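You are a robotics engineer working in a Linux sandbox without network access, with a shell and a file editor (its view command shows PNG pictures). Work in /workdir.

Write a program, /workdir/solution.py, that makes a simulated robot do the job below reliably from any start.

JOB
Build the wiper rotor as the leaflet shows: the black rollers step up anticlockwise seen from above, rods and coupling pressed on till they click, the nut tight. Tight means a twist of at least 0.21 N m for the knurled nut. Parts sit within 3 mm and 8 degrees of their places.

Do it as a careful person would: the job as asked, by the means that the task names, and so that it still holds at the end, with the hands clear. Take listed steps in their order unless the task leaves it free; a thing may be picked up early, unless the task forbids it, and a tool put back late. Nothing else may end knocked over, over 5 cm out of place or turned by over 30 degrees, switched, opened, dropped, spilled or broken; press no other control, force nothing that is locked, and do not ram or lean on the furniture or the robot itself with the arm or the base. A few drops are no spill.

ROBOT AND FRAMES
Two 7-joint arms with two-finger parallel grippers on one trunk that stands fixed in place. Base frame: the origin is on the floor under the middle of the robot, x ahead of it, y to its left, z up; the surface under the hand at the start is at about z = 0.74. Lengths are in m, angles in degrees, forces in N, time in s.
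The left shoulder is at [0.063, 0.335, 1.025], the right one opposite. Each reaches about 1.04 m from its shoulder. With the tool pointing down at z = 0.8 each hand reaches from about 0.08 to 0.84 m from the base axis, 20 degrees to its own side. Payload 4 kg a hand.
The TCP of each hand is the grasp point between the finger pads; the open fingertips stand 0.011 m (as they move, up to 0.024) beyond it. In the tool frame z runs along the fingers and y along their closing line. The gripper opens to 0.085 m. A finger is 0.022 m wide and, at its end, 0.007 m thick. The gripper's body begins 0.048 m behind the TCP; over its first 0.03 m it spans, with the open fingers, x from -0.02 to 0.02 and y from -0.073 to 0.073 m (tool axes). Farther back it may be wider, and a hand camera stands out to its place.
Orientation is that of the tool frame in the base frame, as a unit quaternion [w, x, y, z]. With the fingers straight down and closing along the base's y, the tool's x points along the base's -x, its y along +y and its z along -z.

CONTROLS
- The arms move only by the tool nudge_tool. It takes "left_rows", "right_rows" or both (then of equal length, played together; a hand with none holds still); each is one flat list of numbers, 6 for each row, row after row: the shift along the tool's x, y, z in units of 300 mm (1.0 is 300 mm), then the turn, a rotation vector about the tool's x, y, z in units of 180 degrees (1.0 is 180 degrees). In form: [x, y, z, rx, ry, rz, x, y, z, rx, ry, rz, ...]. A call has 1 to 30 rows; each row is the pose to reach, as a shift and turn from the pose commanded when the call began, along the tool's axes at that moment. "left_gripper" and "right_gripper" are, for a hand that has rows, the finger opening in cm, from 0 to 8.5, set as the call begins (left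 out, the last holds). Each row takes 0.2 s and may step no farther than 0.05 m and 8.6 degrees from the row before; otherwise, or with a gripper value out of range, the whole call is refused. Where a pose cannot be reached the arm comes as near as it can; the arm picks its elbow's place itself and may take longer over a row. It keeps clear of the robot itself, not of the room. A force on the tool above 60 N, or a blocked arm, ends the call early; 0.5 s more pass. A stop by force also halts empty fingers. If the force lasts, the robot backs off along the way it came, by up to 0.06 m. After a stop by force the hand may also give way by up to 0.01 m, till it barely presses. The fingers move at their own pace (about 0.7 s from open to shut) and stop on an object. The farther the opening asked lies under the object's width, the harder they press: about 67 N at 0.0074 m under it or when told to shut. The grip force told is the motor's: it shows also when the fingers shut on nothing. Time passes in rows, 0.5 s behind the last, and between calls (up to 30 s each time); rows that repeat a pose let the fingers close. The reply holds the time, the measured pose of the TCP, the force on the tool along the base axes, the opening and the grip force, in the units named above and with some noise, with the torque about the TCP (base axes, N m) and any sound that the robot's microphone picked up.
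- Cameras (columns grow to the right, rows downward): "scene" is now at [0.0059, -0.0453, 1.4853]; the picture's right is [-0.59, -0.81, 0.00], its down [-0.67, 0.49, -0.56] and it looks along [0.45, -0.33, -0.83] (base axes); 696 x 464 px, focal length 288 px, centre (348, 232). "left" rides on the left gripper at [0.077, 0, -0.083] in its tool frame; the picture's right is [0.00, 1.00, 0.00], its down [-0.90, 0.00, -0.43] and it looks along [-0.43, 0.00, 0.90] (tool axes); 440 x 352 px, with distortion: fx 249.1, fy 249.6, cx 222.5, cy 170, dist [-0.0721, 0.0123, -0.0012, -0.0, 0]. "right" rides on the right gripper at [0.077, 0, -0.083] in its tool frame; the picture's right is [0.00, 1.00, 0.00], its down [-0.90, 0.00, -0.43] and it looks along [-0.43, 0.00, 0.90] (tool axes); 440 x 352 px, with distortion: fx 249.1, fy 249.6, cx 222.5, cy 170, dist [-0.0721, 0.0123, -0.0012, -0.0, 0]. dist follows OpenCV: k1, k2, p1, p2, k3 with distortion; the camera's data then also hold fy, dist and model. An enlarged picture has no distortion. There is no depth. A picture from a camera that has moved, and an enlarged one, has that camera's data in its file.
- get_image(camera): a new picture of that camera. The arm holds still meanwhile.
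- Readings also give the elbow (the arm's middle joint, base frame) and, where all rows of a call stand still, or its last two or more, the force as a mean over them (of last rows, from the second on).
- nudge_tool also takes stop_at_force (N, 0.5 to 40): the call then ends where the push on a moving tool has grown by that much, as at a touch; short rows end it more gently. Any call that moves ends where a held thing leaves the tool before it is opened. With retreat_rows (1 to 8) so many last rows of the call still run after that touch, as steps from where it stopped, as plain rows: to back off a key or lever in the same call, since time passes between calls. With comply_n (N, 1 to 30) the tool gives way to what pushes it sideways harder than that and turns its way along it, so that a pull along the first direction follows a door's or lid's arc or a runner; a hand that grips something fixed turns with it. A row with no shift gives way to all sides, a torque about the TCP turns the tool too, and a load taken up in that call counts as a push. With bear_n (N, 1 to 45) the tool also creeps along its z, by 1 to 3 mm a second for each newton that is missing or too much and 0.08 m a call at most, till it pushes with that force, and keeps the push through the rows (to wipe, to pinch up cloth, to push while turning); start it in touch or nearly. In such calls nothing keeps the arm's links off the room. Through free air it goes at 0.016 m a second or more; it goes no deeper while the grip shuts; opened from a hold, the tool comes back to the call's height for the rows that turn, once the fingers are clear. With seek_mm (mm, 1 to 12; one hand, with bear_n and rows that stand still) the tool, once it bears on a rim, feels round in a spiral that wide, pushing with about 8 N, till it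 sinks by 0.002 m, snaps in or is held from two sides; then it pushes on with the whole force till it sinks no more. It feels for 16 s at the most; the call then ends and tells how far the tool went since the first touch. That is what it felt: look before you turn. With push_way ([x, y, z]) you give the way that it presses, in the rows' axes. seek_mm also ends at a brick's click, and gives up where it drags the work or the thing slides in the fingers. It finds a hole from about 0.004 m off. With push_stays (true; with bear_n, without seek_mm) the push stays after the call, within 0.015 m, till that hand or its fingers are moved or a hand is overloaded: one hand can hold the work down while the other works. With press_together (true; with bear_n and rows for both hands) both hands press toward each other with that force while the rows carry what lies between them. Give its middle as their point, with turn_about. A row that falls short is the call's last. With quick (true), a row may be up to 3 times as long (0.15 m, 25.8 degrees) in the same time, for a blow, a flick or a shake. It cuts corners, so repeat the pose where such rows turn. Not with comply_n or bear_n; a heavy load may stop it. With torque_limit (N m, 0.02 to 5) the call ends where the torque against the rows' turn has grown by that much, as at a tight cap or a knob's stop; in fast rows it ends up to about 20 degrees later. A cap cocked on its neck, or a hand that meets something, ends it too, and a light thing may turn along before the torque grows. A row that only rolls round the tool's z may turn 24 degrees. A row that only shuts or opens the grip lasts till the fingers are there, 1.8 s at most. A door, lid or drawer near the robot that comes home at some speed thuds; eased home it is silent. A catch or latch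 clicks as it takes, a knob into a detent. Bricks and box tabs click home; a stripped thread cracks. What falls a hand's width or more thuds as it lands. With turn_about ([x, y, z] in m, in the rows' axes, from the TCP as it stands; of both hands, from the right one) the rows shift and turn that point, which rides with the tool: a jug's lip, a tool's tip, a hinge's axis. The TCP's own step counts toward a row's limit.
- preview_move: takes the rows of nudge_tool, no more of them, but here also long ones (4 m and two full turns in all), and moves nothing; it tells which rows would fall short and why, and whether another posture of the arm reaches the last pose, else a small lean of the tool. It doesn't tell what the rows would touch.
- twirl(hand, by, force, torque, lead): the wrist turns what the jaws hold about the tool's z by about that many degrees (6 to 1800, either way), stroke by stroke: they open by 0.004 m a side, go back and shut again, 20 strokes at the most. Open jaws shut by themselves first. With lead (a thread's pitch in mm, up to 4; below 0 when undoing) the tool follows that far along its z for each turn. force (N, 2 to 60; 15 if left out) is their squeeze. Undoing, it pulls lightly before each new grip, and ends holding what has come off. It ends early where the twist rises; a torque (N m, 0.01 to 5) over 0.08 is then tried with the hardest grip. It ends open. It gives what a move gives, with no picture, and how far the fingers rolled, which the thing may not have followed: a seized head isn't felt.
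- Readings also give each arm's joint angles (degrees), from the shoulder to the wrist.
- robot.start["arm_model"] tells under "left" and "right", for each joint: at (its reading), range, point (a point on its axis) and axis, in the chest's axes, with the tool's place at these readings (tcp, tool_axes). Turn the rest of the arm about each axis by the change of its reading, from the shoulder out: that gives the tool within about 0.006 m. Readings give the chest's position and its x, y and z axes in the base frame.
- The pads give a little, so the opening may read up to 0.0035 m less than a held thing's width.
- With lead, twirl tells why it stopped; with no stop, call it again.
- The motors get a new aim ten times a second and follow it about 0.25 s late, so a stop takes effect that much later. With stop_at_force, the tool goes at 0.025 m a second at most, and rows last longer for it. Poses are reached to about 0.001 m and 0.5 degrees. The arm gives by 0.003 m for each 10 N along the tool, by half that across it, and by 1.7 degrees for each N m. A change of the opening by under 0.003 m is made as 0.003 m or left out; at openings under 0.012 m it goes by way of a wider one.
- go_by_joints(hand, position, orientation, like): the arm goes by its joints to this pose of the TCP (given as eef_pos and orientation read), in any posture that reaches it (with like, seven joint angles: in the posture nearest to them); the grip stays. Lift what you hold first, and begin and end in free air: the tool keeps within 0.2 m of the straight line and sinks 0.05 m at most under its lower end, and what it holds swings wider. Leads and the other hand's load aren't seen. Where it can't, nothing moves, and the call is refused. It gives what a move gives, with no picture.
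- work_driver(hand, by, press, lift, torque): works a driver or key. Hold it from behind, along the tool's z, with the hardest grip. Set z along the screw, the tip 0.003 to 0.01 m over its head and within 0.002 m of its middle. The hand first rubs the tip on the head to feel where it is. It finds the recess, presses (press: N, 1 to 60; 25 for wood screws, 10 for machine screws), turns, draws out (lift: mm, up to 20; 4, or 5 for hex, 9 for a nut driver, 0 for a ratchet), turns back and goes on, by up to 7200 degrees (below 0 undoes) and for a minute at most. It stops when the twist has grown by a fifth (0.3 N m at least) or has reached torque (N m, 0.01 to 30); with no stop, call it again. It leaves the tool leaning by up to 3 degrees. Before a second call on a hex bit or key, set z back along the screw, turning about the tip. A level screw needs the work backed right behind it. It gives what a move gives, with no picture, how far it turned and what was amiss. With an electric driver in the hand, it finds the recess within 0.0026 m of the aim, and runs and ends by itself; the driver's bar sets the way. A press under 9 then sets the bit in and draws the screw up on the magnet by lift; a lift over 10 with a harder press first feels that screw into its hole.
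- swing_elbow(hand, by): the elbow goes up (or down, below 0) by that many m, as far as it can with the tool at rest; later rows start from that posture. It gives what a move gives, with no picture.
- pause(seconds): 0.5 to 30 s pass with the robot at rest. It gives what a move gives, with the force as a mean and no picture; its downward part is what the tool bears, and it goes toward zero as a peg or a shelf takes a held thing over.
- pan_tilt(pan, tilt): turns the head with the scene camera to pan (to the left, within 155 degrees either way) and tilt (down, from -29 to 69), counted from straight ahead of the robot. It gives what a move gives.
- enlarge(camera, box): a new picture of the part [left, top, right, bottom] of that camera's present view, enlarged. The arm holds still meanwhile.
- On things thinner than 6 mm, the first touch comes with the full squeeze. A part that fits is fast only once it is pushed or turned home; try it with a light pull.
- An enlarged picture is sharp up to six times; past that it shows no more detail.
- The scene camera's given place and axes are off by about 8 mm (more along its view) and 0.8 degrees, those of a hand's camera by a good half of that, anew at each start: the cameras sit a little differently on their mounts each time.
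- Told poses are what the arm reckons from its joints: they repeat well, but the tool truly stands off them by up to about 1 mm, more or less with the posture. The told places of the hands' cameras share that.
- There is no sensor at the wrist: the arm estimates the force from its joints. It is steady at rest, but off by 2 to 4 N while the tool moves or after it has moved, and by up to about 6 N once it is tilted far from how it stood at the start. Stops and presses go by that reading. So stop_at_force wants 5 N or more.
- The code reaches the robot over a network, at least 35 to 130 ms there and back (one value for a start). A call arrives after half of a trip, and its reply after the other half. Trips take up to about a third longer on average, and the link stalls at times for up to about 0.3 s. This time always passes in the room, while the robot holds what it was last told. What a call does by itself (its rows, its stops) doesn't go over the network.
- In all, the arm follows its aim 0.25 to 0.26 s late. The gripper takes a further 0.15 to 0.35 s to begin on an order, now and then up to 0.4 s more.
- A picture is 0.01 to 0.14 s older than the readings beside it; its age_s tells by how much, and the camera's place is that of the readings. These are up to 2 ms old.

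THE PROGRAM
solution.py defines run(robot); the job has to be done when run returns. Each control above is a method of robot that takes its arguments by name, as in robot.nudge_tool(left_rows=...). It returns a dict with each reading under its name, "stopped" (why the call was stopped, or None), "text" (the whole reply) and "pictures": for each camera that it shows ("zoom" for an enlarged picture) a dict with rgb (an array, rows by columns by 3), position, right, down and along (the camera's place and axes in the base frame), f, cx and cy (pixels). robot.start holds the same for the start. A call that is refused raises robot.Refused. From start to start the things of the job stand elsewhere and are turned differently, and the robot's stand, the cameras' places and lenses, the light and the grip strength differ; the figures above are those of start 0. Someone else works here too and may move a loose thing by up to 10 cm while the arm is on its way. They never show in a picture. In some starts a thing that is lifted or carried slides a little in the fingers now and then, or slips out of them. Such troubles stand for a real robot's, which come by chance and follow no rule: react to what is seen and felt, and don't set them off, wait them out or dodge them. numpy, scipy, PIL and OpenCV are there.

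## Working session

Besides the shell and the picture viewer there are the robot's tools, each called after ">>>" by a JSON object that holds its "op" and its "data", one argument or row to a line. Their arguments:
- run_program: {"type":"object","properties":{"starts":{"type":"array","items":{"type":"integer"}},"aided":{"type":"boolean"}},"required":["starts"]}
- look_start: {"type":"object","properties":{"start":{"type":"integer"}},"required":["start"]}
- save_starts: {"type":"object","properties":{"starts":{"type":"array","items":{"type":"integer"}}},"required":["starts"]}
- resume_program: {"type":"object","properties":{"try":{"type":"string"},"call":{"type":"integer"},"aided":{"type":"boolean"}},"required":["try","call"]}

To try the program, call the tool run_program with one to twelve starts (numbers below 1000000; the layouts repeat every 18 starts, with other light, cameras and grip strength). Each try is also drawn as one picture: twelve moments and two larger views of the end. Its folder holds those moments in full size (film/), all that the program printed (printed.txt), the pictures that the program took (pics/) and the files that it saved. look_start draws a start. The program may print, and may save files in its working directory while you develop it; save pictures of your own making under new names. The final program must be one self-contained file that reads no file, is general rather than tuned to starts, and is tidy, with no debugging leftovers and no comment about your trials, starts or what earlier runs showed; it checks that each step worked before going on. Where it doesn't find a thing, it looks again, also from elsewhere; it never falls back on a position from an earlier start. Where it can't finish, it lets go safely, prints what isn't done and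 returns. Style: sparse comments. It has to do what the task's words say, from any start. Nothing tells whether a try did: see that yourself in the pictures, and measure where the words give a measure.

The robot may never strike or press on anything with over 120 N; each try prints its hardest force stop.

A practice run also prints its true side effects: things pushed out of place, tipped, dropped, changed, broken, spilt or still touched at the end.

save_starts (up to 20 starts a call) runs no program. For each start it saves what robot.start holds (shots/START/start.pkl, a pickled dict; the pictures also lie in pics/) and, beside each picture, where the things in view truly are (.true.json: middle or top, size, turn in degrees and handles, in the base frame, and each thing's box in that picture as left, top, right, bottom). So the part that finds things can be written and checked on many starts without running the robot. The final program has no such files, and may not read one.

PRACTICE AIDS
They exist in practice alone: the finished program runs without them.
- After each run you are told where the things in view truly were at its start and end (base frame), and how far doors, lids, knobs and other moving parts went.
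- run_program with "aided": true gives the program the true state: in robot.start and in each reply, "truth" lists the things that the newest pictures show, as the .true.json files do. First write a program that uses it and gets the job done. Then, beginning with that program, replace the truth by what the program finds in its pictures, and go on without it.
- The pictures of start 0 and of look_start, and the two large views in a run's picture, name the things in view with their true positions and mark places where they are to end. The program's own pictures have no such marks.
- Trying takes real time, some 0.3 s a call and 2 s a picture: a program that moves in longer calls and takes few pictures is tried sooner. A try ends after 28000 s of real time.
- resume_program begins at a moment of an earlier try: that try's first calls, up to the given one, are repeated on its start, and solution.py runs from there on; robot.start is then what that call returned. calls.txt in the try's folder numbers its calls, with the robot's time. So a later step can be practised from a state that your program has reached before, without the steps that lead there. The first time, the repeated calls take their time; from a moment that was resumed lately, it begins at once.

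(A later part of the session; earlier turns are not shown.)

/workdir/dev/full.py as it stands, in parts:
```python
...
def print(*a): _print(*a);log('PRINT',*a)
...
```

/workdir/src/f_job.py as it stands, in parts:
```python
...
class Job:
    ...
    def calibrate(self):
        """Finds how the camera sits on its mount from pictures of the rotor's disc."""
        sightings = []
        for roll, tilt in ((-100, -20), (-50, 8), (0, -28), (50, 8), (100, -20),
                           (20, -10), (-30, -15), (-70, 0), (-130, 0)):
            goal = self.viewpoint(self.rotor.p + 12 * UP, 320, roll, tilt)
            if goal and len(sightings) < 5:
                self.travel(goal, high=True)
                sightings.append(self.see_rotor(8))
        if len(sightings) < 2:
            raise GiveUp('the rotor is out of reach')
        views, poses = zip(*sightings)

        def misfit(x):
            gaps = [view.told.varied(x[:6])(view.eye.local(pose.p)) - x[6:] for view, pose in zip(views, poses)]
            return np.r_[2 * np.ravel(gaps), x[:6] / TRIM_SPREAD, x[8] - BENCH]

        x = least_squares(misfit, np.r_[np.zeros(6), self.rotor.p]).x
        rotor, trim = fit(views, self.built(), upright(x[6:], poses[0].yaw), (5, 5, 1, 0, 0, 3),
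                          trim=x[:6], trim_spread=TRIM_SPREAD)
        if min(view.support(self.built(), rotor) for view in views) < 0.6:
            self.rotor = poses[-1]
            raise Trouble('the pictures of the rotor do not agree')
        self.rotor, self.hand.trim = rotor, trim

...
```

```bash
cd /workdir; sed -i 's/if min(view.support(self.built(), rotor) for view in views) < 0.6:/if min(view.support(self.built(), rotor, slack=1.5) for view in views) < 0.6:/' src/f_job.py; grep -n "slack=1.5" src/f_job.py; cat src/c_find.py; cat dev/build.sh
```

```text
351:        if min(view.support(self.built(), rotor, slack=1.5) for view in views) < 0.6:

# ---------------------------------------------------------------- finding

class Part:
    def __init__(self, kind, pose, merit=1.0):
        self.kind, self.pose, self.merit = kind, pose, merit

    @property
    def rest(self):
        return 90 * round(self.pose.lean / 90)

    @property
    def askew(self):
        """Whether it leans on something or lies on top of it."""
        return abs(self.pose.lean - self.rest) > 6 or abs(self.points[:, 2].min() - BENCH) > 6

    @property
    def standing(self):
        return not self.rest and not self.askew

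    @property
    def screen(self):
        return self.kind.body if self.rest else self.kind.shape, self.pose

    @property
    def middle(self):
        return self.pose(self.kind.height / 2 * UP)

    @property
    def points(self):
        levels = np.linspace(0, 1, 2 + self.kind.height // 14 * bool(self.rest))
        return self.pose(np.vstack([self.kind.shape.tops() * (1, 1, t) for t in levels]))

    def reversed(self):
        return Part(self.kind, self.pose * Pose(self.kind.height * UP, turn([0, 180, 0])), self.merit)


def suits(kind, colour, mat, shade=0.0):
    """Whether the colours are the part's, judged against the mat's; shade is how much darker they may be."""
    ratio = np.log((colour + 3.0) / (mat + 3))
    light, red, yellow = ratio.mean(-1), ratio[..., 0] - ratio[..., 1], ratio[..., 1] - ratio[..., 2]
    (darkest, lightest), (bluest, yellowest) = kind.colour
    return (red > 0.05) & (darkest - shade <= light) & (light <= lightest) & (bluest <= yellow) & (yellow <= yellowest)


def has_colour(view, kind, pose):
    if pose.lean < 20 and kind is ROD:
        return True
    rims = [(1, kind.face)] if pose.lean < 20 else [(t, 0.28 * kind.width) for t in (0.2, 0.5, 0.8)]
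    colour = view.colour(pose(np.vstack([circle(0, 0, t * kind.height, r, 24)[0] for t, r in rims])))
    return colour is not None and suits(kind, colour, view.mat, 0 if pose.lean < 20 else 0.4)


def mat_share(view, points):
    """The share of the visible points that show the mat."""
    points = points[view.shows(points, 1)]
    return float(view.green(points[None]).mean()) if len(points) > 4 else 0.0


def best_yaw(view, shape, p, screens=()):
    pose = view.search(shape, [upright(p, a) for a in range(0, 120, 4)], level_grid(2, 1), 2, screens)
    return fit([view], shape, pose, (3, 3, 0, 0, 0, 5), screens=screens)


def sight_rotor(view, shape):
    """The rotor's pose and how well the view bears it out; its scale is left open, as the camera may be off."""
    top, (points, along), found = TopView(view, BENCH + 12), flat_outline(DISC, 12), []
    discs = [(-score, view.eye.p + (p - view.eye.p) / scale)
             for scale in np.linspace(0.955, 1.045, 7) for score, p in top.match(scale * points, along, 0.25)]
    for _, p in sorted(discs, key=price)[:6]:
        pose = best_yaw(view, shape, p - 12 * UP)
        if view.shows(pose(np.array(SOCKETS) + 12 * UP)).all():
            on_bench = upright(view.ground(view.pixel(pose.p), BENCH), pose.yaw)
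            found.append((view.support(shape, pose, slack=0.8), on_bench))
    return max(found, key=lambda f: f[0], default=(0.0, None))


def sight_rack(view):
    top, found = TopView(view, BENCH + RACK_TOP), []
    points, along = flat_outline(RACK, RACK_TOP)
    for yaw in range(-9, 10, 3):
        R = turn(UP * yaw)
        found += [(score, upright((p[0], p[1], BENCH), yaw)) for score, p in top.match(points @ R.T, along @ R.T, 0.3)]
    for score, pose in sorted(found, key=lambda f: -f[0]):
        face = pose(grid((1, 0, 0), (0, 1, 0), 12, 72, 6) + RACK_TOP * UP)
        front = pose(segment((-45, -70, 0), (-45, 70, 0), 5)[0])
        if view.shows(face).all() and mat_share(view, face) < 0.3 and mat_share(view, front) > 0.4:
            return score, fit([view], RACK, pose, (3, 3, 0, 0, 0, 3))
    return 0.0, None


def sight_leaflet(views, rack):
    """The right end of the leaflet's foot, where paper begins behind the rack."""
    along = np.arange(200, -180, -3.0)

    def paper(line, depth):
        points, votes = line(np.c_[depth + 0 * along, along, 0 * along]), 0 * along
        for view in views:
            colour = sample(view.rgb, view.pixel(points)[None])[0].astype(float)
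            votes += view.shows(points) * np.sign(colour[:, 0] - 1.8 * view.mat[0])
        return np.sign(votes)

    best = (60, rack * upright((35, -110, 0)))
    for line in (rack * upright((x, 0, 0), yaw) for x in range(25, 85, 3) for yaw in range(-6, 7, 3)):
        gain = np.cumsum(2 * paper(line, 4) - paper(line, -4))
        if gain.max() > best[0]:
            best = (gain.max(), line * upright((0, along[gain.argmax()], 0)))
    return best[1]


def sight_parts(view, kinds):
    """The parts of these kinds that stand on the mat."""
    found, tops = [], {}
    for kind in kinds:
        level = kind.shape.rims[0][2]
        if level not in tops:
            tops[level] = TopView(view, BENCH + level)
        for score, p in tops[level].match(*flat_outline(kind.shape, level), kind.least):
            pose = upright((p[0], p[1], BENCH))
            around = pose(circle(0, 0, 0, kind.width / 2 + 12, 36)[0])
            if not has_colour(view, kind, pose) or mat_share(view, around) < 0.3:
                continue
            if kind is SPIDER:
                pose = best_yaw(view, kind.shape, pose.p)
                arms = pose([t * s + 8 * UP for s in SOCKETS for t in (0.45, 0.55, 0.65, 0.75)])
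                if view.support(Shape(kind.shape.rims[2:]), pose, slack=0.8) < 0.5 or mat_share(view, arms) > 0.3:
                    continue
            found.append(Part(kind, pose, score))
    return found


def patches(view, kind, rest, screens):
    """Poses at which a patch that isn't mat, nor any known thing, has the size of the fallen part."""
    points = raster(view, BENCH + (kind.width if rest == 90 else kind.height) / 2, 2)
    odd, known = ~view.green(points), np.zeros(points.shape[:2], np.uint8)
    known[odd] = screened(screens, view.ground(view.pixel(points[odd]), BENCH), view.eye.p)
    known = cv2.dilate(known, np.ones((5, 5), np.uint8)) > 0
    field = (view.shows(points) * np.where(odd, ~known, -1)).astype(np.float32)
    half = (max(kind.height, kind.width) + 30) // 4
    x, y = 2.0 * np.mgrid[-half:half + 1, -half:half + 1][::-1]
    yaws, scores = range(0, 180, 180 if rest == 180 else 3 if kind is ROD else 15), []
    for c, s, _ in map(heading, yaws):
        beyond = np.hypot(x, y) - kind.width / 2 if rest == 180 else \
            np.maximum(abs(c * x + s * y) - kind.height / 2, abs(c * y - s * x) - kind.width / 2)
        inner, outer = beyond < -0.5, (beyond > 3) & (beyond < 8)
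        scores.append(correlate(field, inner / inner.sum() - 0.6 * outer / outer.sum()))
    best, score = np.argmax(scores, axis=0), np.max(scores, axis=0)
    found = sorted(peaks(score, 0.45 if kind is ROD else 0.9, half | 1), key=lambda cell: -score[tuple(cell)])
    return [kind.at_rest(vec(*points[i, j, :2], BENCH), yaws[best[i, j]], rest) for i, j in found[:6]]


def blotches(view, kind, screens):
    """Guesses at a part that is half hidden or on the disc: blobs of its colour that nothing known accounts for."""
    points = raster(view, BENCH + 18, 2)
    uv, blob = view.pixel(points), kind.width / 8
    odd = view.shows(points) & ~view.green(points) & suits(kind, sample(view.rgb, uv), view.mat)
    scores = []
    for widest in (50, 100):
        field = (odd & (sample(view.covered(screens, widest), uv) == 0)).astype(np.float32)
        scores.append(cv2.GaussianBlur(field, (0, 0), blob) - 1.3 * cv2.GaussianBlur(field, (0, 0), 4 * blob))
    score = np.max(scores, axis=0)
    return [Part(kind, upright(points[i, j] - kind.height / 2 * UP), score[i, j] / 2) for i, j in peaks(score, 0.2, 15)]


def rated(views, kind, pose, screens):
    return Part(kind, pose, np.mean([view.support(kind.body, pose, screens, slack=0.7) for view in views]))


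def settle(views, kind, spot, yaw, rest, screens, reach):
    """The part in that rest that best fits the views near spot."""
    turns = [0] if rest != 90 else range(-4, 5) if kind is ROD else range(-24, 25, 6)
    poses, shifts = [kind.at_rest(spot, yaw + a, rest) for a in turns], level_grid(reach, 1)
    spread = (1, 3, 3, 4, 0.5, 0) if rest == 90 else (3, 3, 1, 0, 0, 0)
    starts = [view.search(kind.body, poses, shifts, 1, screens, screens if reach > 20 else ()) for view in views]
    found = [rated(views, kind, fit(views, kind.body, start, spread, screens=screens), screens) for start in starts]
    return max(found, key=lambda part: part.merit)


def settle_askew(views, kind, spot, yaw, screens):
    """The part that best fits all the views near spot, at any lean and height."""
    if kind is ROD:
        ways = product(yaw + np.arange(-14, 15, 2), range(66, 115, 4))
    else:
        ways = [(yaw, lean) for lean in range(0, 181 if kind.keyed else 91, 15)
                for yaw in np.arange(0, 360, 15 / max(np.sin(np.radians(lean)), 0.04))]
    shifts = np.vstack([level_grid(24, 3) + z * UP for z in range(-15, 28, 3)])
    fields, starts = [view.blurred(3, spot, screens) for view in views], []
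    for pose in (kind.at_rest(spot, *way) for way in ways):
        score = 0
        for view, field in zip(views, fields):
            points, along = kind.body.outline(pose.local(view.eye.p))
            every = 1 + len(points) // 70
            score += view.scores(field, pose, points[::every], along[::every], shifts)
        starts.append((-score.max(), pose.shifted(shifts[score.argmax()])))
    starts = sorted(starts, key=price)[:8]
    poses = [fit(views, kind.body, pose, (3, 3, 3, 8, 8, 0), reach=2.5, screens=screens) for _, pose in starts]
    found = [rated(views, kind, pose, screens) for pose in poses]
    return max(found, key=lambda part: (part.points[:, 2].min() > BENCH - 4, evidence(views, part, screens)))


def credible(views, part):
    """Whether it has its colour; a lying rod must have mat on both sides, or any straight edge would pass for one."""
    offsets = (-11, 11) if part.kind is ROD and part.rest else ()
    sides = [part.pose(segment((0, y, 0), (0, y, ROD.height), 4)[0]) for y in offsets]
    return any(has_colour(view, part.kind, part.pose) for view in views) \
        and all(max(mat_share(view, side) for view in views) > 0.25 for side in sides)


def sight_fallen(view, kind, screens):
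    """The parts of this kind that lie on their side or upside down."""
    found = []
    for rest in (90, 180) if kind in (DISH, NUT, COUPLING) else (90,) if kind.body else ():
        for pose in patches(view, kind, rest, screens):
            if has_colour(view, kind, pose):
                spot = vec(*Part(kind, pose).middle[:2], BENCH)
                found.append(settle([view], kind, spot, bearing(pose.R[:, 2]), rest, screens, 5))
    return [part for part in found if part.merit > 0.45 and credible([view], part)]


def evidence(views, part, screens):
    """How many more of the part's edge points are seen in the views than missed."""
    body, pose = part.kind.body, part.pose
    return sum(len(view.outline(body, pose, screens)[0]) * (2 * view.support(body, pose, screens, slack=0.7) - 1)
               for view in views)


def taper(view, end, axis):
    """From 1 if the end from which a lying rod runs along axis is pointed, to -1 if it is blunt."""
    side = np.cross(axis, view.eye.p - end)
    along, across = np.meshgrid(np.arange(-7, 22, 0.25), np.arange(-10, 10, 0.25))
    points = end + along[..., None] * axis + across[..., None] * side / norm(side)
    red = sample(view.log[..., 0] - view.log[..., 1], view.pixel(points))
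    mat, steel = np.median(red[abs(across) > 8.5]), np.median(red[(abs(across) < 2) & (along > 8)])
    widths = (red > (mat + steel) / 2).sum(0) / 4
    full = np.median(widths[-30:])
    narrowing = ((widths > 0.2 * full) & (widths < 0.85 * full)).sum() / 4
    return np.clip(narrowing - 2.7, -1, 1) if view.shows(points).all() and 7 < full < 11.5 and narrowing < 6 else 0


def pointing(views, rod):
    """The lying rod with its tip at the pointed end."""
    axis = rod.pose.R[:, 2]
    vote = sum(taper(view, rod.pose(ROD.height * UP), -axis) - taper(view, rod.pose.p, axis) for view in views)
    return rod if vote >= 0 else rod.reversed()


def identify(views, part, screens):
    """The part as it rests about there, or None."""
    kind, spot, yaw = part.kind, vec(*part.middle[:2], BENCH), bearing(part.pose.R[:, 2])
    if kind is ROD and part.rest:
        best = settle([view.hues() for view in views], kind, spot, yaw, part.rest, screens, 20)
    elif kind is ROD:
        best = settle(views, kind, spot, yaw, 0, screens, 60)
    else:
        ways = [(0, 0)] + [(0, 180)] * kind.keyed + [(yaw, 90) for yaw in range(0, 360 if kind.keyed else 180, 45)]
        found = [settle(views, kind, spot, *way, screens, 20) for way in ways]
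        best = max(found, key=lambda p: evidence(views, p, screens))
    if best.merit < 0.85 and len(views) > 1 and (kind is not ROD or part.rest):
        other = settle_askew(views, kind, spot, yaw, screens)
        if other.askew and other.merit > best.merit + 0.04 and other.points[:, 2].min() > BENCH - 4:
            best = other
    if best.merit > (0.6 if kind in (ROD, DISH) else 0.7) + 0.1 * (len(views) == 1) and credible(views, best):
        return pointing(views, best) if kind is ROD and best.rest else best
    return None


def distinct(sightings, screens):
    """One part for each thing in the sightings (part, view); what only overlaps a better one is left out."""
    parts, screens = [], list(screens)
    for part, view in sorted(sightings, key=lambda s: -s[0].merit - (s[0].kind in (SPIDER, DISH))):
        same = [p for p in parts if p.kind is part.kind and norm(p.middle - part.middle) < 15]
        behind = view.ground(view.pixel(part.middle if part.rest else part.pose(part.kind.height * UP)), BENCH)[None]
        if same:
            same[0].merit = min(same[0].merit + 0.08, 1.0)
        elif not screened(screens, behind, view.eye.p)[0]:
            parts.append(part)
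            screens.append(part.screen)
    return parts
#!/bin/bash
cd /workdir; cat src/*.py "$@" > solution.py; python -c "import ast;ast.parse(open('solution.py').read())"
```

```bash
cd /workdir; cat src/a_geom.py
```

```text
"""Builds the wiper rotor with the right arm, guided by its hand camera.

Lengths are in mm and angles in degrees; the robot's own units appear only in Hand.
"""
from copy import copy
from itertools import product

import cv2
import numpy as np
from scipy.optimize import least_squares
from scipy.spatial import cKDTree
from scipy.spatial.transform import Rotation

UP = np.array([0.0, 0.0, 1.0])
BENCH = 740.0


class Trouble(Exception):
    """A step did not work; it may be tried again."""


class GiveUp(Exception):
    """The job cannot be carried on."""


def vec(*values):
    return np.array(values, float)


def norm(v):
    return float(np.linalg.norm(v))


def price(option):
    return option[0]


def wrap(angle, period=360.0):
    return (angle + period / 2) % period - period / 2


def bearing(v):
    return float(np.degrees(np.arctan2(v[1], v[0])))


def heading(angle):
    return vec(np.cos(np.radians(angle)), np.sin(np.radians(angle)), 0)


def turn(v):
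    return Rotation.from_rotvec(v, degrees=True).as_matrix()


def turn_of(R):
    return Rotation.from_matrix(R).as_rotvec(degrees=True)


def tool_axes(yaw, tilt=0.0):
    """Fingers down and leaning towards yaw by tilt; the camera is on the side opposite to yaw."""
    return turn(UP * yaw) @ turn([0, -tilt, 0]) @ np.diag([-1.0, 1.0, -1.0])


class Pose:
    def __init__(self, p=(0, 0, 0), R=np.eye(3)):
        self.p, self.R = np.array(p, float), R

    def __call__(self, points):
        return np.asarray(points) @ self.R.T + self.p

    def __mul__(self, other):
        return Pose(self(other.p), self.R @ other.R)

    def inverse(self):
        return Pose(-self.p @ self.R, self.R.T)

    def local(self, points):
        return (np.asarray(points) - self.p) @ self.R

    def shifted(self, d):
        return Pose(self.p + d, self.R)

    def varied(self, x):
        return Pose(self.p + self.R @ x[:3], self.R @ turn(x[3:]))

    @property
    def yaw(self):
        return bearing(self.R[:, 0])

    @property
    def lean(self):
        return float(np.degrees(np.arccos(np.clip(self.R[2, 2], -1, 1))))


def upright(p, yaw=0.0):
    return Pose(p, turn(UP * yaw))


def circle(x, y, z, r, n):
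    a = np.linspace(0, 2 * np.pi, n, endpoint=False)
    out = np.stack([np.cos(a), np.sin(a), 0 * a], 1)
    return vec(x, y, z) + r * out, np.cross(UP, out)


def segment(a, b, step):
    a, b = vec(*a), vec(*b)
    t = np.linspace(0, 1, max(2, int(norm(b - a) / step) + 1))[:, None]
    return a + t * (b - a), (b - a) / norm(b - a) + 0 * t


class Shape:
    """Circular rims (x, y, z, r), upright cylinders (x, y, z0, z1, r) and straight edges.

    Walls show their sides as edges; cores only hide what is behind them.
    """

    def __init__(self, rims=(), walls=(), cores=(), lines=()):
        self.rims, self.walls, self.cores, self.lines = list(rims), list(walls), list(cores), list(lines)

    def __add__(self, other):
        return Shape(self.rims + other.rims, self.walls + other.walls,
                     self.cores + other.cores, self.lines + other.lines)

    def at(self, x, y, z):
        def move(cylinders):
            return [(a + x, b + y, z0 + z, z1 + z, r) for a, b, z0, z1, r in cylinders]
        return Shape([(a + x, b + y, c + z, r) for a, b, c, r in self.rims], move(self.walls), move(self.cores),
                     [(vec(*a) + (x, y, z), vec(*b) + (x, y, z)) for a, b in self.lines])

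    def hides(self, points, eye):
        hidden = np.zeros(len(points), bool)
        d = eye - points
        d[np.abs(d[:, 2]) < 1e-6, 2] = 1e-6
        for x, y, z0, z1, r in self.walls + self.cores:
            ends = np.clip((vec(z0 + 0.3, z1 - 0.3) - points[:, 2:]) / d[:, 2:], 0, 1)
            t0, t1 = ends.min(1), ends.max(1)
            o = points[:, :2] - (x, y)
            t = np.clip(-(o * d[:, :2]).sum(1) / ((d[:, :2] ** 2).sum(1) + 1e-9), t0, t1)
            hidden |= (np.linalg.norm(o + t[:, None] * d[:, :2], axis=1) < r - 0.3) & (t1 > t0)
        return hidden

    def outline(self, eye):
        """The edge points seen from eye, and the edges' directions."""
        curves = [circle(*rim, int(np.clip(4 * rim[3], 24, 120))) for rim in self.rims]
        curves += [segment(a, b, 2.5) for a, b in self.lines]
        for x, y, z0, z1, r in self.walls:
            d = eye[:2] - (x, y)
            half = np.degrees(np.arccos(min(1.0, r / max(norm(d), 1e-6))))
            for side in (-1, 1):
                foot = vec(x, y, 0) + r * heading(bearing(d) + side * half)
                curves.append(segment(foot + UP * (z0 + 0.9), foot + UP * (z1 - 0.9), 2.5))
        points, along = np.vstack([c[0] for c in curves]), np.vstack([c[1] for c in curves])
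        seen = ~self.hides(points, eye)
        return points[seen], along[seen]

    def tops(self):
        """Points round the top of each cylinder, for keeping clear of it."""
        return np.vstack([circle(x, y, z1, r, int(np.clip(r, 8, 40)))[0] for x, y, _, z1, r in self.walls + self.cores])


def sleeve(height, radius, bore):
    return Shape([(0, 0, height, radius - 0.5), (0, 0, height, bore), (0, 0, 0.3, radius)],
                 [(0, 0, 0, height, radius)])


def marks(shape):
    """The part of the shape's outline that tells how it is turned."""
    return Shape([rim for rim in shape.rims if rim[0] or rim[1]], shape.walls, shape.cores)


PITCH_RADIUS = 44.0
SOCKETS = [PITCH_RADIUS * heading(120 * k) for k in range(3)]
SOCKET_TOP = 20.0
SHOULDER = 123.0
SHAFT_TOP = 192.0
ROD_FOOT = 4.5
COUPLING_FOOT = 178.0
THREAD_PITCH = 1.75
RUN_DOWN = 2160.0       # about how far the nut turns till it meets the dish
RACK_TOP = 30.0
RACK_SLOTS = [vec(0, y, 0) for y in (60, 0, -60)]


def spider_shape():
    shape = Shape([(0, 0, 20, 14.3), (0, 0, 20, 7.25)], cores=[(0, 0, 0, 20, 15)])
    for s in SOCKETS:
        side = np.cross(UP, s) * 5.5 / PITCH_RADIUS
        shape += Shape([(*s[:2], 8, 11), (*s[:2], 8, 5.6)], cores=[(*s[:2], 0, 8, 11), (*0.55 * s[:2], 0, 8, 5.5)],
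                       lines=[(0.4 * s + k * side + 8 * UP, 0.75 * s + k * side + 8 * UP) for k in (-1, 1)])
    return shape


def turned(*steps, top=(), bottom=()):
    """A round part as seen from any side: its steps (z0, z1, r) and the radii of further rims on its end faces."""
    rims = [(0, 0, z, r - 0.4) for z0, z1, r in steps for z in (z0, z1)]
    rims += [(0, 0, steps[-1][1], r) for r in top] + [(0, 0, 0, r) for r in bottom]
    return Shape(rims, [(0, 0, *step) for step in steps])


class Kind:
    def __init__(self, label, count, height, width, pinch, shape, body, colour, face=0, least=0.6, slide=0):
        self.label, self.count, self.height, self.width, self.shape = label, count, height, width, shape
        self.pinch = pinch      # height of the fingertips over its foot
        self.body = body        # its shape once it has fallen over
        self.colour = colour    # ranges of lightness and yellowness against the mat
        self.face = face        # radius of a circle on the top face, where its colour is read
        self.least = least      # how well its edges have to match
        self.slide = slide      # how far it may slide down its rod once let go
        self.keyed = not slide  # it has a right way up
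        self.hull = np.vstack([shape.tops(), shape.tops() * (1, 1, 0)])

    def at_rest(self, spot, yaw, lean):
        """Its pose over spot when it stands (lean 0), lies (90), is upside down (180) or leans."""
        R = turn(UP * yaw) @ turn([0, lean, 0])
        middle = spot + UP * (abs(R[2, 0]) * self.width + abs(R[2, 2]) * self.height) / 2
        return Pose(middle - R[:, 2] * self.height / 2, R)

    def width_at(self, grip):
        """Its width between the pads when grip is its pose in the tool's frame."""
        return self.height if abs(grip.R[1, 2]) > 0.7 else self.width


STEEL, YELLOW = ((-0.6, 3), (-0.4, 0.1)), ((-0.5, 3), (0.2, 3))
ROD_SHAPE = Shape([(0, 0, 135, 2.5), (0, 0, 0.5, 5)], [(0, 0, 0, 129, 5)], [(0, 0, 129, 135, 3)])
ROD = Kind('guide rod', 3, 135, 10, 103, ROD_SHAPE, ROD_SHAPE, STEEL)
RING = Kind('thrust ring', 3, 9, 22, 0.5, Shape([(0, 0, 9, 10.5), (0, 0, 9, 6.5)], cores=[(0, 0, 0, 9, 11)]),
            turned((0, 9, 11), top=[6.5], bottom=[6.5]), ((0, 3), (0.03, 0.7)), 8.5, slide=65)
BLACK = Kind('black roller', 3, 20, 26, 3, sleeve(20, 13, 7.5), turned((0, 20, 13), top=[7.5], bottom=[7.5]),
             ((-4, 0.3), (-0.45, 0.1)), 10, 0.42, slide=55)
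WHITE = Kind('white roller', 6, 36, 26, 14, sleeve(36, 13, 7.5), turned((0, 36, 13), top=[7.5], bottom=[7.5]),
             ((0.35, 3), (-0.4, 0.05)), 10, 0.7, slide=45)
SPIDER = Kind('top spider', 1, 20, 30, 8.5, spider_shape(), None, STEEL, 11, 0.5)
DISH = Kind('distributor dish', 1, 14, 54, 1.2,
            Shape([(0, 0, 12, 27), (0, 0, 12, 24.4), (0, 0, 14, 12), (0, 0, 14, 7.25)],
                  cores=[(0, 0, 0, 12, 27), (0, 0, 0, 14, 12)]),
            turned((0, 12, 27), (12, 14, 12), top=[7.25], bottom=[7.25]), STEEL, 9.6, 0.5)
NUT = Kind('knurled nut', 1, 17, 32, 5, Shape([(0, 0, 17, 15.3), (0, 0, 17, 6.25)], cores=[(0, 0, 0, 17, 16)]),
           turned((0, 5, 11), (5, 17, 15.8), top=[6.25], bottom=[6.25]), YELLOW, 11, 0.7)
BAND = Shape([(0, 0, 8, 17), (0, 0, 12, 17)])
COUPLING = Kind('coupling', 1, 22, 34, 5, Shape([(0, 0, 22, 16.4), (0, 0, 0.1, 17)], [(0, 0, 0, 21.5, 17)]) + BAND,
                turned((0, 22, 17), bottom=[5]) + BAND, YELLOW, 4, 0.7)
LOOSE = [RING, BLACK, WHITE, SPIDER, DISH, NUT, COUPLING]

DISC = Shape([(0, 0, 12, 60)], cores=[(0, 0, 0, 12, 60)])
SHAFT = Shape(cores=[(0, 0, 12, 20, 15), (0, 0, 20, SHOULDER, 10.3), (0, 0, SHOULDER, 156, 7.3),
                     (0, 0, 156, 174, 6.3), (0, 0, 174, SHAFT_TOP, 5)])
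BOSSES = Shape([(x, y, SOCKET_TOP, r) for x, y, _ in SOCKETS for r in (10.5, 6.7)],
               cores=[(x, y, 12, SOCKET_TOP, 11) for x, y, _ in SOCKETS])
RACK = Shape(cores=[(0, y, 0, RACK_TOP, 19) for y in range(-60, 61, 15)],
             lines=[((x, -75, RACK_TOP), (x, 75, RACK_TOP)) for x in (-19, 19)]
             + [((-15, y, RACK_TOP), (15, y, RACK_TOP)) for y in (-79.5, 79.5)])


# From the rack's middle: the wall, the taped-off area, the logger and the places where a part may be put down.
WALL, TAPE = -240.0, 395.0
WORK_AREA = vec(-415, -235, -50), vec(70, 380, 50)
LOGGER = np.array([(x, y, 100) for x in range(-170, 0, 20) for y in range(480, 600, 20)], float)
SPOTS = np.array([(x, y, 0) for x in range(-370, -60, 30) for y in range(-160, 360, 30)], float)
# From the right end of its foot.
LEAFLET = np.array([(0.52 * z - 4, y, z) for y in range(-8, 450, 18) for z in range(0, 290, 18)])
```

```bash
cd /workdir; cat src/d_hand.py src/e_plan.py
```

```text
# ---------------------------------------------------------------- moving

SHOULDERS = {'right': vec(60, -330, 1025), 'left': vec(60, 330, 1025)}
UPPER_ARM, FOREARM, WRIST_TO_TCP = 420.8, 314.3, 309.5
PALM = -48.0


def tip_reach(opening):
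    """How far the fingertips stand beyond the TCP."""
    return float(np.interp(opening, [0, 26, 42, 54, 70, 85], [24, 23.2, 21.6, 19.7, 16, 11]))


def gripper_boxes(opening):
    half, tip = opening / 2, tip_reach(opening)
    boxes = [((-14, -42, -105), (14, 42, PALM)), ((-38, -38, -300), (38, 38, -104)),
             ((-57, -21, -129), (-30, 21, -87)), ((63, -17, -123), (103, 17, -86)),
             ((30, -8, -134), (70, 8, -107)), ((30, -46, -170), (86, 46, -137)), ((-65, -65, -380), (65, 65, -230))]
    finger = [((-11, half, tip - 38), (11, half + 7.5, tip)),
              ((-9, half + 7, tip - 42), (9, half + 13.5, tip - 6)),
              ((-14.5, half, tip - 47), (14.5, half + 16, tip - 38)),
              ((-14.5, half, tip - 60), (14.5, half + 37, tip - 46)),
              ((-20, min(half, 14), -90), (20, half + 15, tip - 60)),
              ((-12, 40, -98), (12, max(70, half + 40), tip - 66))]
    for (x0, y0, z0), (x1, y1, z1) in finger:
        boxes += [((x0, y0, z0), (x1, y1, z1)), ((x0, -y1, z0), (x1, -y0, z1))]
    return np.array(boxes, float)


def posture(tool):
    """With the elbow up: shoulder-to-wrist distance, the wrist's bend and its roll (joint 7)."""
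    d = tool.p - WRIST_TO_TCP * tool.R[:, 2] - SHOULDERS['right']
    span = norm(d)
    inner = np.arccos(np.clip((span ** 2 + FOREARM ** 2 - UPPER_ARM ** 2) / (2 * span * FOREARM), -1, 1))
    pitch = np.arcsin(d[2] / span) - inner
    forearm = np.cos(pitch) * heading(bearing(d)) + np.sin(pitch) * UP
    hinge = tool.R.T @ np.cross(forearm, tool.R[:, 2])
    bend = np.degrees(np.arccos(np.clip(forearm @ tool.R[:, 2], -1, 1)))
    swivel = np.degrees(np.arccos(np.clip(tool.R @ hinge @ heading(bearing(d) + 90) / (norm(hinge) + 1e-9), -1, 1)))
    return span, bend, float(np.degrees(np.arctan2(hinge[0], -hinge[1]))), swivel


class Chain:
    """The arm's joints, from the robot's own model."""

    def __init__(self, start, side):
        model, chest = start['arm_model'][side], 1000 * vec(*start['chest position'])
        self.at, self.axes = vec(*model['at']), np.array(model['axis'])
        self.points = 1000 * np.array(model['point']) + chest
        tool = Rotation.from_matrix(np.array(model['tool_axes']).T)
        self.tool = Pose(1000 * vec(*model['tcp']) + chest, tool.as_matrix())

    def forward(self, angles):
        pose, points, axes = Pose(), [], []
        for point, axis, angle in zip(self.points, self.axes, angles - self.at):
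            points.append(pose(point))
            axes.append(pose.R @ axis)
            R = turn(axis * angle)
            pose = pose * Pose(point - R @ point, R)
        return pose * self.tool, np.array(points), np.array(axes)

    def solve(self, goal):
        """Joint angles for a pose, with the elbow up."""
        angles = vec(bearing(goal.p - self.points[0]), 25, 0, 85, 0, 70, posture(goal)[2])
        free = [0, 1, 3, 4, 5, 6]
        for _ in range(40):
            tool, points, axes = self.forward(angles)
            error = np.r_[goal.p - tool.p, 300 * np.radians(turn_of(goal.R @ tool.R.T))]
            J = np.vstack([np.cross(axes, tool.p - points).T, 300 * axes.T])[:, free]
            step = np.degrees(np.linalg.solve(J.T @ J + 100 * np.eye(6), J.T @ error))
            angles[free] += step * min(1, 15 / (np.abs(step).max() + 1e-9))
            if np.abs(step).max() < 0.05:
                break
        return angles

    def swing(self, start, goal):
        """The tool's poses as all the joints turn evenly from start to goal."""
        count = 2 + int(max(np.abs(goal - start)[:6].max(), abs(goal[6] - start[6]) / 4))
        return [self.forward(angles)[0] for angles in np.linspace(start, goal, count)]


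def eased(poses, pace=1.0):
    """Rows along a path of closely spaced poses, starting and ending gently."""
    costs = [max(norm(b.p - a.p) / 45, norm(turn_of(a.R.T @ b.R)) / 7.8, 1e-6) for a, b in zip(poses, poses[1:])]
    marks = np.r_[0, np.cumsum(costs)] / pace
    count = int(np.ceil(max(1.35 * marks[-1], min(3, 8 * marks[-1]), 1)))
    speed = np.minimum(1, np.minimum(np.arange(count) + 0.8, count - np.arange(count) - 0.2) / (0.25 * count))
    rows = []
    for mark in np.cumsum(speed) / speed.sum() * marks[-1]:
        i = min(np.searchsorted(marks, mark), len(poses) - 1)
        a, b, t = poses[i - 1], poses[i], (mark - marks[i - 1]) / (marks[i] - marks[i - 1])
        rows.append(Pose(a.p + t * (b.p - a.p), a.R @ turn(t * turn_of(a.R.T @ b.R))))
    return rows


class Hand:
    def __init__(self, robot, side):
        self.robot, self.side = robot, side
        self.chain = Chain(robot.start, side)
        self.bias = np.zeros(3)
        self.trim = np.zeros(6)
        self.heard = ''
        self.read(robot.start)
        self.aim = self.tool

    def read(self, reply):
        w, x, y, z = reply[self.side + '_orientation']
        self.reply = reply
        self.tool = Pose(1000 * vec(*reply[self.side + '_eef_pos']) + self.bias,
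                         Rotation.from_quat([x, y, z, w]).as_matrix())
        self.opening = 1000 * reply[self.side + '_opening']
        self.gripping = self.opening > 3 and reply[self.side + '_grasp_force'] > 10
        self.force = vec(*reply[self.side + '_force'])
        self.torque = vec(*reply[self.side + '_ft_torque'])
        self.joints = vec(*reply[self.side + '_joint angles'])
        self.heard += ' '.join(line for line in reply['text'].splitlines() if line.startswith('heard'))
        return reply['stopped']

    def play(self, rows, grip=None, onward=False, **options):
        """Goes through the poses, one a row; returns why it was stopped, or None.

        With onward they count from the last row instead of from the tool, which gives way under load.
        """
        if grip is not None:
            options[self.side + '_gripper'] = float(np.clip(grip, 0, 85)) / 10
        if not onward:
            self.aim = self.tool
        for first in range(0, len(rows), 30):
            numbers, last = [], np.zeros(3)
            for pose in rows[first:first + 30]:
                step = self.aim.inverse() * pose
                short = turn_of(step.R)
                last = min(short, short * (1 - 360 / max(norm(short), 1e-6)), key=lambda v: norm(v - last))
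                numbers += [float(v) for v in np.r_[step.p / 300, last / 180]]
            stopped = self.read(self.robot.nudge_tool(**{self.side + '_rows': numbers}, **options))
            if stopped:
                return stopped
            self.aim = pose
        return None

    def go(self, goal, pace=1.0, rest=0, **options):
        return self.play(eased([self.tool, goal], pace) + [goal] * rest, **options)

    def grip(self, opening):
        return self.play([self.tool] * 2, grip=opening)

    def bear(self, force, rows=(), **options):
        """Presses straight down with that force."""
        down = [float(v) for v in -UP @ self.tool.R]
        return self.play(rows or [self.tool] * 4, bear_n=force, push_way=down, **options)

    def unload(self):
        self.bear(2, [self.tool] * 6)

    def let_go(self, opening):
        """Takes the push off first, so that the hand doesn't dive as the fingers open."""
        if self.force[2] > 5:
            self.unload()
        self.grip(opening)

    def jump(self, goal):
        """Goes by the joints, which keeps the elbow up; rows would swing it towards the wall as the wrist rolls."""
        x, y, z, w = Rotation.from_matrix(goal.R).as_quat()
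        return self.read(self.robot.go_by_joints(
            hand=self.side, position=[float(v) for v in (goal.p - self.bias) / 1000],
            orientation=[float(v) for v in (w, x, y, z)], like=[float(v) for v in self.chain.solve(goal)]))

    def raise_elbow(self, wall):
        if 1000 * self.reply[self.side + '_elbow'][1] < wall + 140:
            self.read(self.robot.swing_elbow(hand=self.side, by=0.15))

    def snap(self, box):
        reply = self.robot.enlarge(camera=self.side, box=[int(round(v)) for v in box])
        view = View(reply['pictures']['zoom'], self.trim)
        view.boxes = np.delete(gripper_boxes(self.opening), range(1, 7), 0)
        self.bias = self.bias + view.tool.p - self.tool.p
        self.tool = view.tool
        return view

    def look(self, points, margin=10.0):
        """An enlarged picture that holds the points, with margin round them."""
        d = (self.tool * MOUNT.varied(self.trim)).local(np.atleast_2d(points))
        depth = np.maximum(d[:, 2:], 30)
        uv = d[:, :2] / depth
        uv = LENS_CENTRE + LENS_F * uv / (1 + 0.06 * np.minimum((uv ** 2).sum(1, keepdims=True), 1))
        pad = margin * LENS_F / depth
        low, high = np.clip((uv - pad).min(0), 0, FRAME), np.clip((uv + pad).max(0), 0, FRAME)
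        size = vec(*FRAME) * np.clip(((high - low) / FRAME).max(), 0.2, 1)
        low = np.clip((low + high - size) / 2, 0, FRAME - size)
        return self.snap([*low, *(low + size)])


# ---------------------------------------------------------------- planning

TILTS = (0, -6, 6, -12, 12, -18, 18, -25, 25, -32, 32)
LEANS = range(-60, 46, 5)       # the tilts for turning a fallen part
YAWS = range(0, 360, 10)
GAP = 14.0                      # how much wider than a part the fingers come down
CORNERS = np.array([(i, j, k) for i in (0, 1) for j in (0, 1) for k in (0, 1)])


def extent(R, boxes):
    """How far the boxes reach from the TCP towards -x, -y and -z."""
    return -(boxes[:, CORNERS, [0, 1, 2]].reshape(-1, 3) @ R.T).min(0)


def lowest(tool, boxes, cloud, margin):
    """The least height of the TCP over this spot at which the boxes clear the cloud."""
    near = cloud[np.linalg.norm(cloud[:, :2] - tool.p[:2], axis=1) < 140 + 300 * norm(tool.R[:2, 2])]
    q, d = tool.local(near)[:, None], 1e-9 - tool.R[2]
    a, b = (boxes[:, 0] - margin - q) / d, (boxes[:, 1] + margin - q) / d
    enter, leave = np.minimum(a, b).max(-1), np.maximum(a, b).min(-1)
    return tool.p[2] + leave[enter < leave].max(initial=-1000)


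def strain(tool, spare):
    """A cost for awkward postures; infinite unless the arm reaches them with that much to spare."""
    span, bend, roll, swivel = posture(tool)
    if min(span - 246, 730 - span, 2 * (bend - 11), 2 * (115.5 - bend), 168 - abs(roll), 88 - swivel) < spare:
        return np.inf
    x, y, _ = tool((0, 0, -WRIST_TO_TCP))
    cramped = max(0, y - 200) / 20 + max(0, 230 - x) / 8    # by the left arm and the trunk
    return max(0, span - 695, 290 - span) / 12 + max(0, bend - 100, 25 - bend) / 10 + 0.4 * (roll / 120) ** 4 + cramped


def within_reach(tool, spare=0):
    """The same TCP, with the tool leant as far as the arm needs; spare keeps the wrist from straightening out."""
    for _ in range(80):
        span, bend, _, swivel = posture(tool)
        way = 1 if span > 727 or bend > 114 else -1 if span < 249 or bend < 12 + spare or swivel > 87 - 2 * spare else 0
        if not way:
            break
        tool = Pose(tool.p, turn(way * heading(bearing(tool.p - SHOULDERS['right']) - 90)) @ tool.R)
    return tool


def outward(p):
    """The yaw at which the wrist's roll is in the middle of its range."""
    return bearing(p - SHOULDERS['right']) + 180


def sweep(start, goal):
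    """Poses from start to goal; the wrist rolls the way that keeps it within its range."""
    yaws = [bearing(pose.R[:, 1]) - 90 for pose in (start, goal)]
    leans = [tool_axes(yaw).T @ pose.R for yaw, pose in zip(yaws, (start, goal))]
    rolls = [wrap(yaw - outward(pose.p)) for yaw, pose in zip(yaws, (start, goal))]
    change = turn_of(leans[0].T @ leans[1])
    count = 2 + int(max(norm(goal.p - start.p) / 15, abs(rolls[1] - rolls[0]) / 5, norm(change) / 4))
    poses = []
    for t in np.linspace(0, 1, count):
        p, roll = start.p + t * (goal.p - start.p), rolls[0] + t * (rolls[1] - rolls[0])
        poses.append(Pose(p, tool_axes(outward(p) + roll) @ leans[0] @ turn(t * change)))
    return poses


def taut(heights):
    """The lowest arch that lies on or above all the heights."""
    out = np.array(heights, float)
    for i in range(len(out)):
        for j in range(i + 2, len(out)):
            out[i:j + 1] = np.maximum(out[i:j + 1], np.linspace(heights[i], heights[j], j - i + 1))
    return out


def route(start, goal, boxes, cloud, wall, floor):
    """Poses from over the start to over the goal that pass above everything."""
    poses = sweep(start, goal)
    heights = np.linspace(max(floor, start.p[2]), max(floor, goal.p[2]), len(poses))
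    spares = [0] + [9] * (len(poses) - 2) + [0]
    for _ in range(5):
        poses = [within_reach(Pose((*pose.p[:2], z), pose.R), spare) for pose, z, spare in zip(poses, heights, spares)]
        poses = [pose.shifted((0, max(0, wall + extent(pose.R, boxes)[1] - pose.p[1]), 0)) for pose in poses]
        needed = vec(*[max(lowest(pose, boxes, cloud, 18), BENCH + 50 + extent(pose.R, boxes)[2]) for pose in poses])
        if (needed < heights + 1).all():
            return poses
        heights = taut(np.maximum(heights, needed))
    raise Trouble('there is no clear way for the hand')


def longest_leg(hand, poses, boxes, cloud, wall, floor):
    """The index of a pose far along the route that one even turn of the joints reaches clear of everything."""
    def clear(pose):
        _, side, under = extent(pose.R, boxes)
        return pose.p[1] - side > wall - 5 \
            and pose.p[2] > max(floor - 10, BENCH + 41 + under, lowest(pose, boxes, cloud, 9))

    last = len(poses) - 1
    while last:
        angles = hand.chain.solve(poses[last])
        if abs(angles[0] - hand.joints[0]) < 75 and all(map(clear, hand.chain.swing(hand.joints, angles)[1:-1])):
            break
        last = last * 2 // 3
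    return last


def grasp_pose(kind, foot, yaw, tilt, pinch=None):
    """The tool as it grips a part that stands at foot; a low part is taken near the pads' lower corner."""
    R, slope = tool_axes(yaw, tilt), abs(np.sin(np.radians(tilt)))
    aside = np.clip(tilt / 2.5, -8, 8) * (kind in (RING, SPIDER, DISH) and not pinch)
    touch = foot + UP * ((pinch or kind.pinch) + (11 - abs(aside)) * slope)
    return Pose(touch - R @ (aside, 0, tip_reach(kind.width)), R)


def fallen_grasp(part, yaw, tilt):
    kind = part.kind
    half = (kind.width if part.rest == 90 else kind.height) / 2
    middle = part.pose(100 * UP) if kind is ROD else part.middle
    return grasp_pose(kind, middle - half * UP, yaw, tilt, max(0.5, half - 10))


def open_boxes(width, gap=GAP):
    """The room that the gripper takes as it opens or shuts round a part that wide."""
    return np.concatenate([gripper_boxes(width + gap), gripper_boxes(width)[7:9]])


def any_grips(part):
    """Every way to take hold of a part, as (cost, tool pose, gap, its pose once the pads have squared it)."""
    kind, axis, floor = part.kind, part.pose.R[:, 2], part.points[:, 2].min() + 0.5
    if abs(axis[2]) > 0.98:
        ways = [(part.middle + (kind.height / 2 - 4) * UP, yaw, 0) for yaw in range(0, 360, 6)]
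    else:
        sides = (0, 180) if kind is ROD or part.askew else (0, 90, 180, 270)
        ways = [(part.middle + along * axis, bearing(axis) + side + skew, skew) for side in sides
                for along in (range(-56, 57, 14) if kind is ROD else [0]) for skew in (0, -10, 10, -20, 20)]
    grips = []
    for spot, yaw, skew in ways:
        pose = upright(spot, skew) * part.pose.shifted(-spot)
        width = kind.width_at(Pose(R=tool_axes(yaw).T) * pose)
        for tilt, aside in product(range(-45, 46, 5), (0, -7, 7)):
            R = tool_axes(yaw, tilt)
            room = spot[2] - floor - 11 * abs(R[2, 0]) - aside * R[2, 0]
            depth = min(5 if width == kind.width else 10, room / -R[2, 2])
            if depth > 1:
                cost = abs(tilt) / 15 + abs(aside) / 7 + abs(skew) / 5 + norm((spot - part.middle)[:2]) / 40
                grips.append((cost, Pose(spot - R @ (aside, 0, tip_reach(width) - depth), R), 9 + abs(skew) / 2, pose))
    return sorted(grips, key=price)


def landings(kind, grip, rest):
    """Ways to let go of a part held at grip so that it settles in that rest: (cost, tool pose over the origin)."""
    half, across = (kind.width / 2, kind.height / 2) if rest == 90 else (kind.height / 2, kind.width / 2)
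    out = []
    for tilt in LEANS:
        R = tool_axes(0, tilt)
        part = Part(kind, Pose(R=R) * grip)
        height = max(-part.pose(kind.hull)[:, 2].min(), extent(R, open_boxes(kind.width_at(grip)))[2] + 0.5)
        off, fall = abs(part.pose.lean - rest), height + part.middle[2] - half
        if off <= max(2.6, np.degrees(np.arctan2(across, half)) - 22) and fall < 10:
            out.append((off / 12 + fall / 4 + abs(tilt) / 15, Pose(height * UP - part.middle * (1, 1, 0), R)))
    return sorted(out, key=price)


def distance(points, cloud):
    """How far each point is from the cloud, seen from above."""
    return cKDTree(cloud[:, :2]).query(points[:, :2])[0]
```

```bash
cd /workdir; cat dev/debug.py dev/full.py; grep -h -i "leaflet" runs/038_*/log.txt | head -30
```

```text
import pickle,time,sys,traceback
np.set_printoptions(precision=1,suppress=True,linewidth=200)
LOGF=open('log.txt','w'); NPIC=[0]; VIEWS=[]; JOINTS=[]
def log(*a): LOGF.write(' '.join(map(str,a))+'\n');LOGF.flush()
def vdict(v): return dict(rgb=v.rgb,position=v.told.p/1000,right=v.told.R[:,0],down=v.told.R[:,1],along=v.told.R[:,2],f=v.f,cx=v.centre[0]+.5,cy=v.centre[1]+.5)
def overlay(v,items,name,text=''):
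    im=np.ascontiguousarray(v.rgb[...,::-1])
    for shape,pose,scr in items:
        X,_=v.outline(shape,pose,scr)
        for u in v.pixel(pose(X)): cv2.circle(im,tuple(np.round(u*16).astype(int)),8,(0,0,255),-1,cv2.LINE_AA,4)
    cv2.putText(im,f'{NPIC[0]} {name} {text}',(4,14),0,.45,(0,255,255),1,cv2.LINE_AA)
    cv2.imwrite(f'o{NPIC[0]:03d}.jpg',im,[1,92]);NPIC[0]+=1
_fit=fit
def fit(views,shape,pose,spread,**k):
    out=_fit(views,shape,pose,spread,**k)
    who=sys._getframe(1).f_code.co_name
    if who not in('best_yaw','sight_rack','<listcomp>','calibrate','settle','settle_askew') and 'trim' not in k:
        v=views[0];sup=v.support(shape,out,k.get('screens',()));d=(k.get('prior') or pose).inverse()*out
        log(f'  [{NPIC[0]}] fit {who}',out.p,'y %.1f'%out.yaw,'d',d.p,turn_of(d.R),'sup %.2f'%sup,*(['%.2f'%v.support(Shape([r],cores=shape.walls+shape.cores),out) for r in shape.rims[:4]] if who=='see_held' else []))
        overlay(v,[(shape,out,k.get('screens',()))],who,'%.2f'%sup)
    return out
_read=Hand.read; NCALL=[0]
def _r(self,reply):
    s=_read(self,reply)
    snd=[l for l in reply['text'].split('\n') if 'sound' in l.lower() or l.startswith('heard')]
    log(f"{sys._getframe(1).f_code.co_name}<{sys._getframe(2).f_code.co_name}<{sys._getframe(3).f_code.co_name} t={reply['clock']:.1f}",self.tool.p,'F',self.force,'w %.1f g %.0f'%(self.opening,reply[self.side+'_grasp_force']),(s or '')[15:75],*snd,*([self.joints.round().astype(int)] if sys._getframe(1).f_code.co_name=='jump' else []))
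    if self.side=='right': JOINTS.append(np.r_[self.tool.p,self.tool.R.ravel(),self.joints,1000*vec(*reply['right_elbow'])])
    return s
Hand.read=_r
_snap=Hand.snap
def _s(self,box):
    v=_snap(self,box);VIEWS.append((NPIC[0],vdict(v),self.trim,self.opening));return v
Hand.snap=_s
def dump(): np.save('joints.npy',np.array(JOINTS));pickle.dump(VIEWS,open('views.pkl','wb'))
STATES=[]
def _pp(p): return None if p is None else (p.p.tolist(),p.R.tolist())
def _state(j): return dict(rotor=_pp(j.rotor),rack=_pp(j.rack),leaflet=_pp(j.leaflet),parts=[(p.kind.label,_pp(p.pose),float(p.merit)) for p in j.parts],done=j.done,slot=None if j.slot is None else j.slot.tolist(),upset=j.upset,wound=j.wound,trim=j.hand.trim.tolist(),bias=j.hand.bias.tolist(),clock=j.hand.reply['clock'],calls=NCALL[0])
_ins2=Job.insist
def _i2(self,name,*a):
    STATES.append((name,_state(self)));pickle.dump(STATES,open('states.pkl','wb'));return _ins2(self,name,*a)
Job.insist=_i2
_cd=Job.choose_drag
def _d(self,part):
    r=_cd(self,part);log('  drag',r and (r[0].p,r[1].p,r[0].R[:,2]*100,r[0].R[:,1]*100));return r
Job.choose_drag=_d
_cs=Job.choose_shift
def _sh(self,part):
    r=_cs(self,part);log('  shift',part.kind.label,r and (r[0].p,r[0].R[:,2]*100,r[0].R[:,1]*100,r[1]));return r
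Job.choose_shift=_sh
_id=identify
def identify(views,part,screens):
    r=_id(views,part,screens)
    if r:
        log('  identified %.2f'%r.merit,'askew',r.askew)
        for v in views: overlay(v,[(r.kind.body,r.pose,screens)],'identify','%.2f'%r.merit)
    return r
_print=print
def print(*a): _print(*a);log('PRINT',*a)
_insist=Job.insist
def _i(self,name,*a):
    log('==',name,'cpu %.0f'%time.process_time());return _insist(self,name,*a)
Job.insist=_i
_cg=Job.choose_grasp
def _c(self,part,seat,*a):
    r=_cg(self,part,seat,*a);log('  grasp',part.pose.p,np.array(r));return r
Job.choose_grasp=_c
_lu=Job.line_up
def _l(self,seat):
    r=_lu(self,seat);log('  lined',np.array(r),'foot',self.rotor.local(self.hand.tool(self.held.pose.p))-seat.foot,'grip',self.held.pose.p);return r
Job.line_up=_l
_gap=Job.gap
def _g(self,seat):
    r=_gap(self,seat);log('  gap %.1f'%r);return r
Job.gap=_g
_rf=Job.rotor_spin
def _f(self):
    r=_rf(self);log('  spin %.1f'%r,'wound %.0f'%self.wound,'tq %.2f'%self.hand.torque[2],'F',self.hand.force,'rotor',self.rotor.p,'yaw %.1f'%self.rotor.yaw,'z %.1f'%self.hand.tool.p[2]);return r
Job.rotor_spin=_f
_sk=Job.plan_strokes
def _k(self,seat):
    r=_sk(self,seat);log('  stroke',r);return r
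Job.plan_strokes=_k
_ts=Job.take_stock
def _s2(self,views):
    r=_ts(self,views);log('  stock',r,'trim',self.hand.trim,' '.join('%s(%d,%d,%.1f)'%(p.kind.label[:5],*p.pose.p[:2],p.merit) for p in self.parts));return r
Job.take_stock=_s2
_ex=Job.examine
def _e(self,part):
    n=len(VIEWS);r=_ex(self,part);log('  examine',part.kind.label,part.rest,part.middle,'%.2f'%part.merit,'views',n,len(VIEWS),'->',r and (r.rest,r.middle,round(bearing(r.pose.R[:,2])),round(r.pose.lean)));return r
Job.examine=_e
_ct=Job.choose_turn
def _t(self,part,seat):
    r=_ct(self,part,seat);log('  turn %.1f'%r[0],r[1] and (r[1].p,r[1].R[:,2]*100));return r
Job.choose_turn=_t
_cl=Job.choose_landing
def _la(self,rest):
    r=_cl(self,rest);log('  landing',rest,r and (r.p,r.R[:,2]*100));return r
Job.choose_landing=_la
_lr=Job.look_round
def _lo(self):
    _lr(self);log('  round',' '.join('%s%d(%d,%d,%.1f)'%(p.kind.label[:5],p.rest,*p.middle[:2],p.merit) for p in self.parts))
Job.look_round=_lo
_run=run
def run(robot):
    try: _run(robot)
    except Exception: print(traceback.format_exc()[-600:])
    dump()
```

```bash
cd /workdir; cat > /tmp/lf.py <<'E'
import pickle,glob,numpy as np
for d in sorted(glob.glob('runs/03[578]_start*')):
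    try: S=pickle.load(open(d+'/states.pkl','rb'))
    except Exception as e: print(d,e); continue
    s=S[-1][1]
    rp,rR=map(np.array,s['rack']);lp,lR=map(np.array,s['leaflet'])
    n=int(d.split('start')[1])
    print(n%18,d[5:],np.round((lp-rp)@rR)[:2],round(np.degrees(np.arctan2(*(rR.T@lR)[[1,0],0]))))
E
python /tmp/lf.py | sort -n
```

```text
0 037_start126 [43. -7.] 3
0 038_start144 [40. -4.] 3
1 037_start127 [ 58. -55.] 0
1 038_start145 [ 55. -52.] 0
2 037_start128 [ 41. -79.] 3
2 038_start146 [ 41. -79.] 3
3 037_start129 [  55. -118.] 3
3 038_start147 [  55. -118.] 3
4 035_start112 [ 52. -52.] 0
4 037_start130 [ 58. -55.] 0
5 035_start113 [ 52. -46.] 0
5 037_start131 [ 52. -49.] 0
6 035_start114 [ 56. -28.] 3
6 037_start132 [ 46. -22.] 0
7 035_start115 [43.  8.] 3
7 037_start133 [43.  8.] 3
8 035_start116 [ 52. -43.] 0
8 037_start134 [ 52. -43.] 0
9 035_start117 [40. 11.] 0
9 037_start135 [40. 11.] 0
10 035_start118 [ 55. -43.] 0
10 038_start136 [ 52. -40.] 0
11 035_start119 [ 52. -19.] 0
11 038_start137 [ 52. -19.] 0
12 035_start120 [ 50. -10.] 3
12 038_start138 [ 50. -10.] 3
13 035_start121 [ 58. -58.] 0
13 038_start139 [ 52. -37.] 0
14 035_start122 [ 46. -34.] 0
14 038_start140 [ 54. -37.] 3
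15 035_start123 [ 62. -79.] 3
15 038_start141 [ 62. -79.] 3
16 037_start124 [ 58. -52.] 0
16 038_start142 [ 58. -52.] 0
17 037_start125 [ 49. -79.] 0
17 038_start143 [ 49. -79.] 0
```

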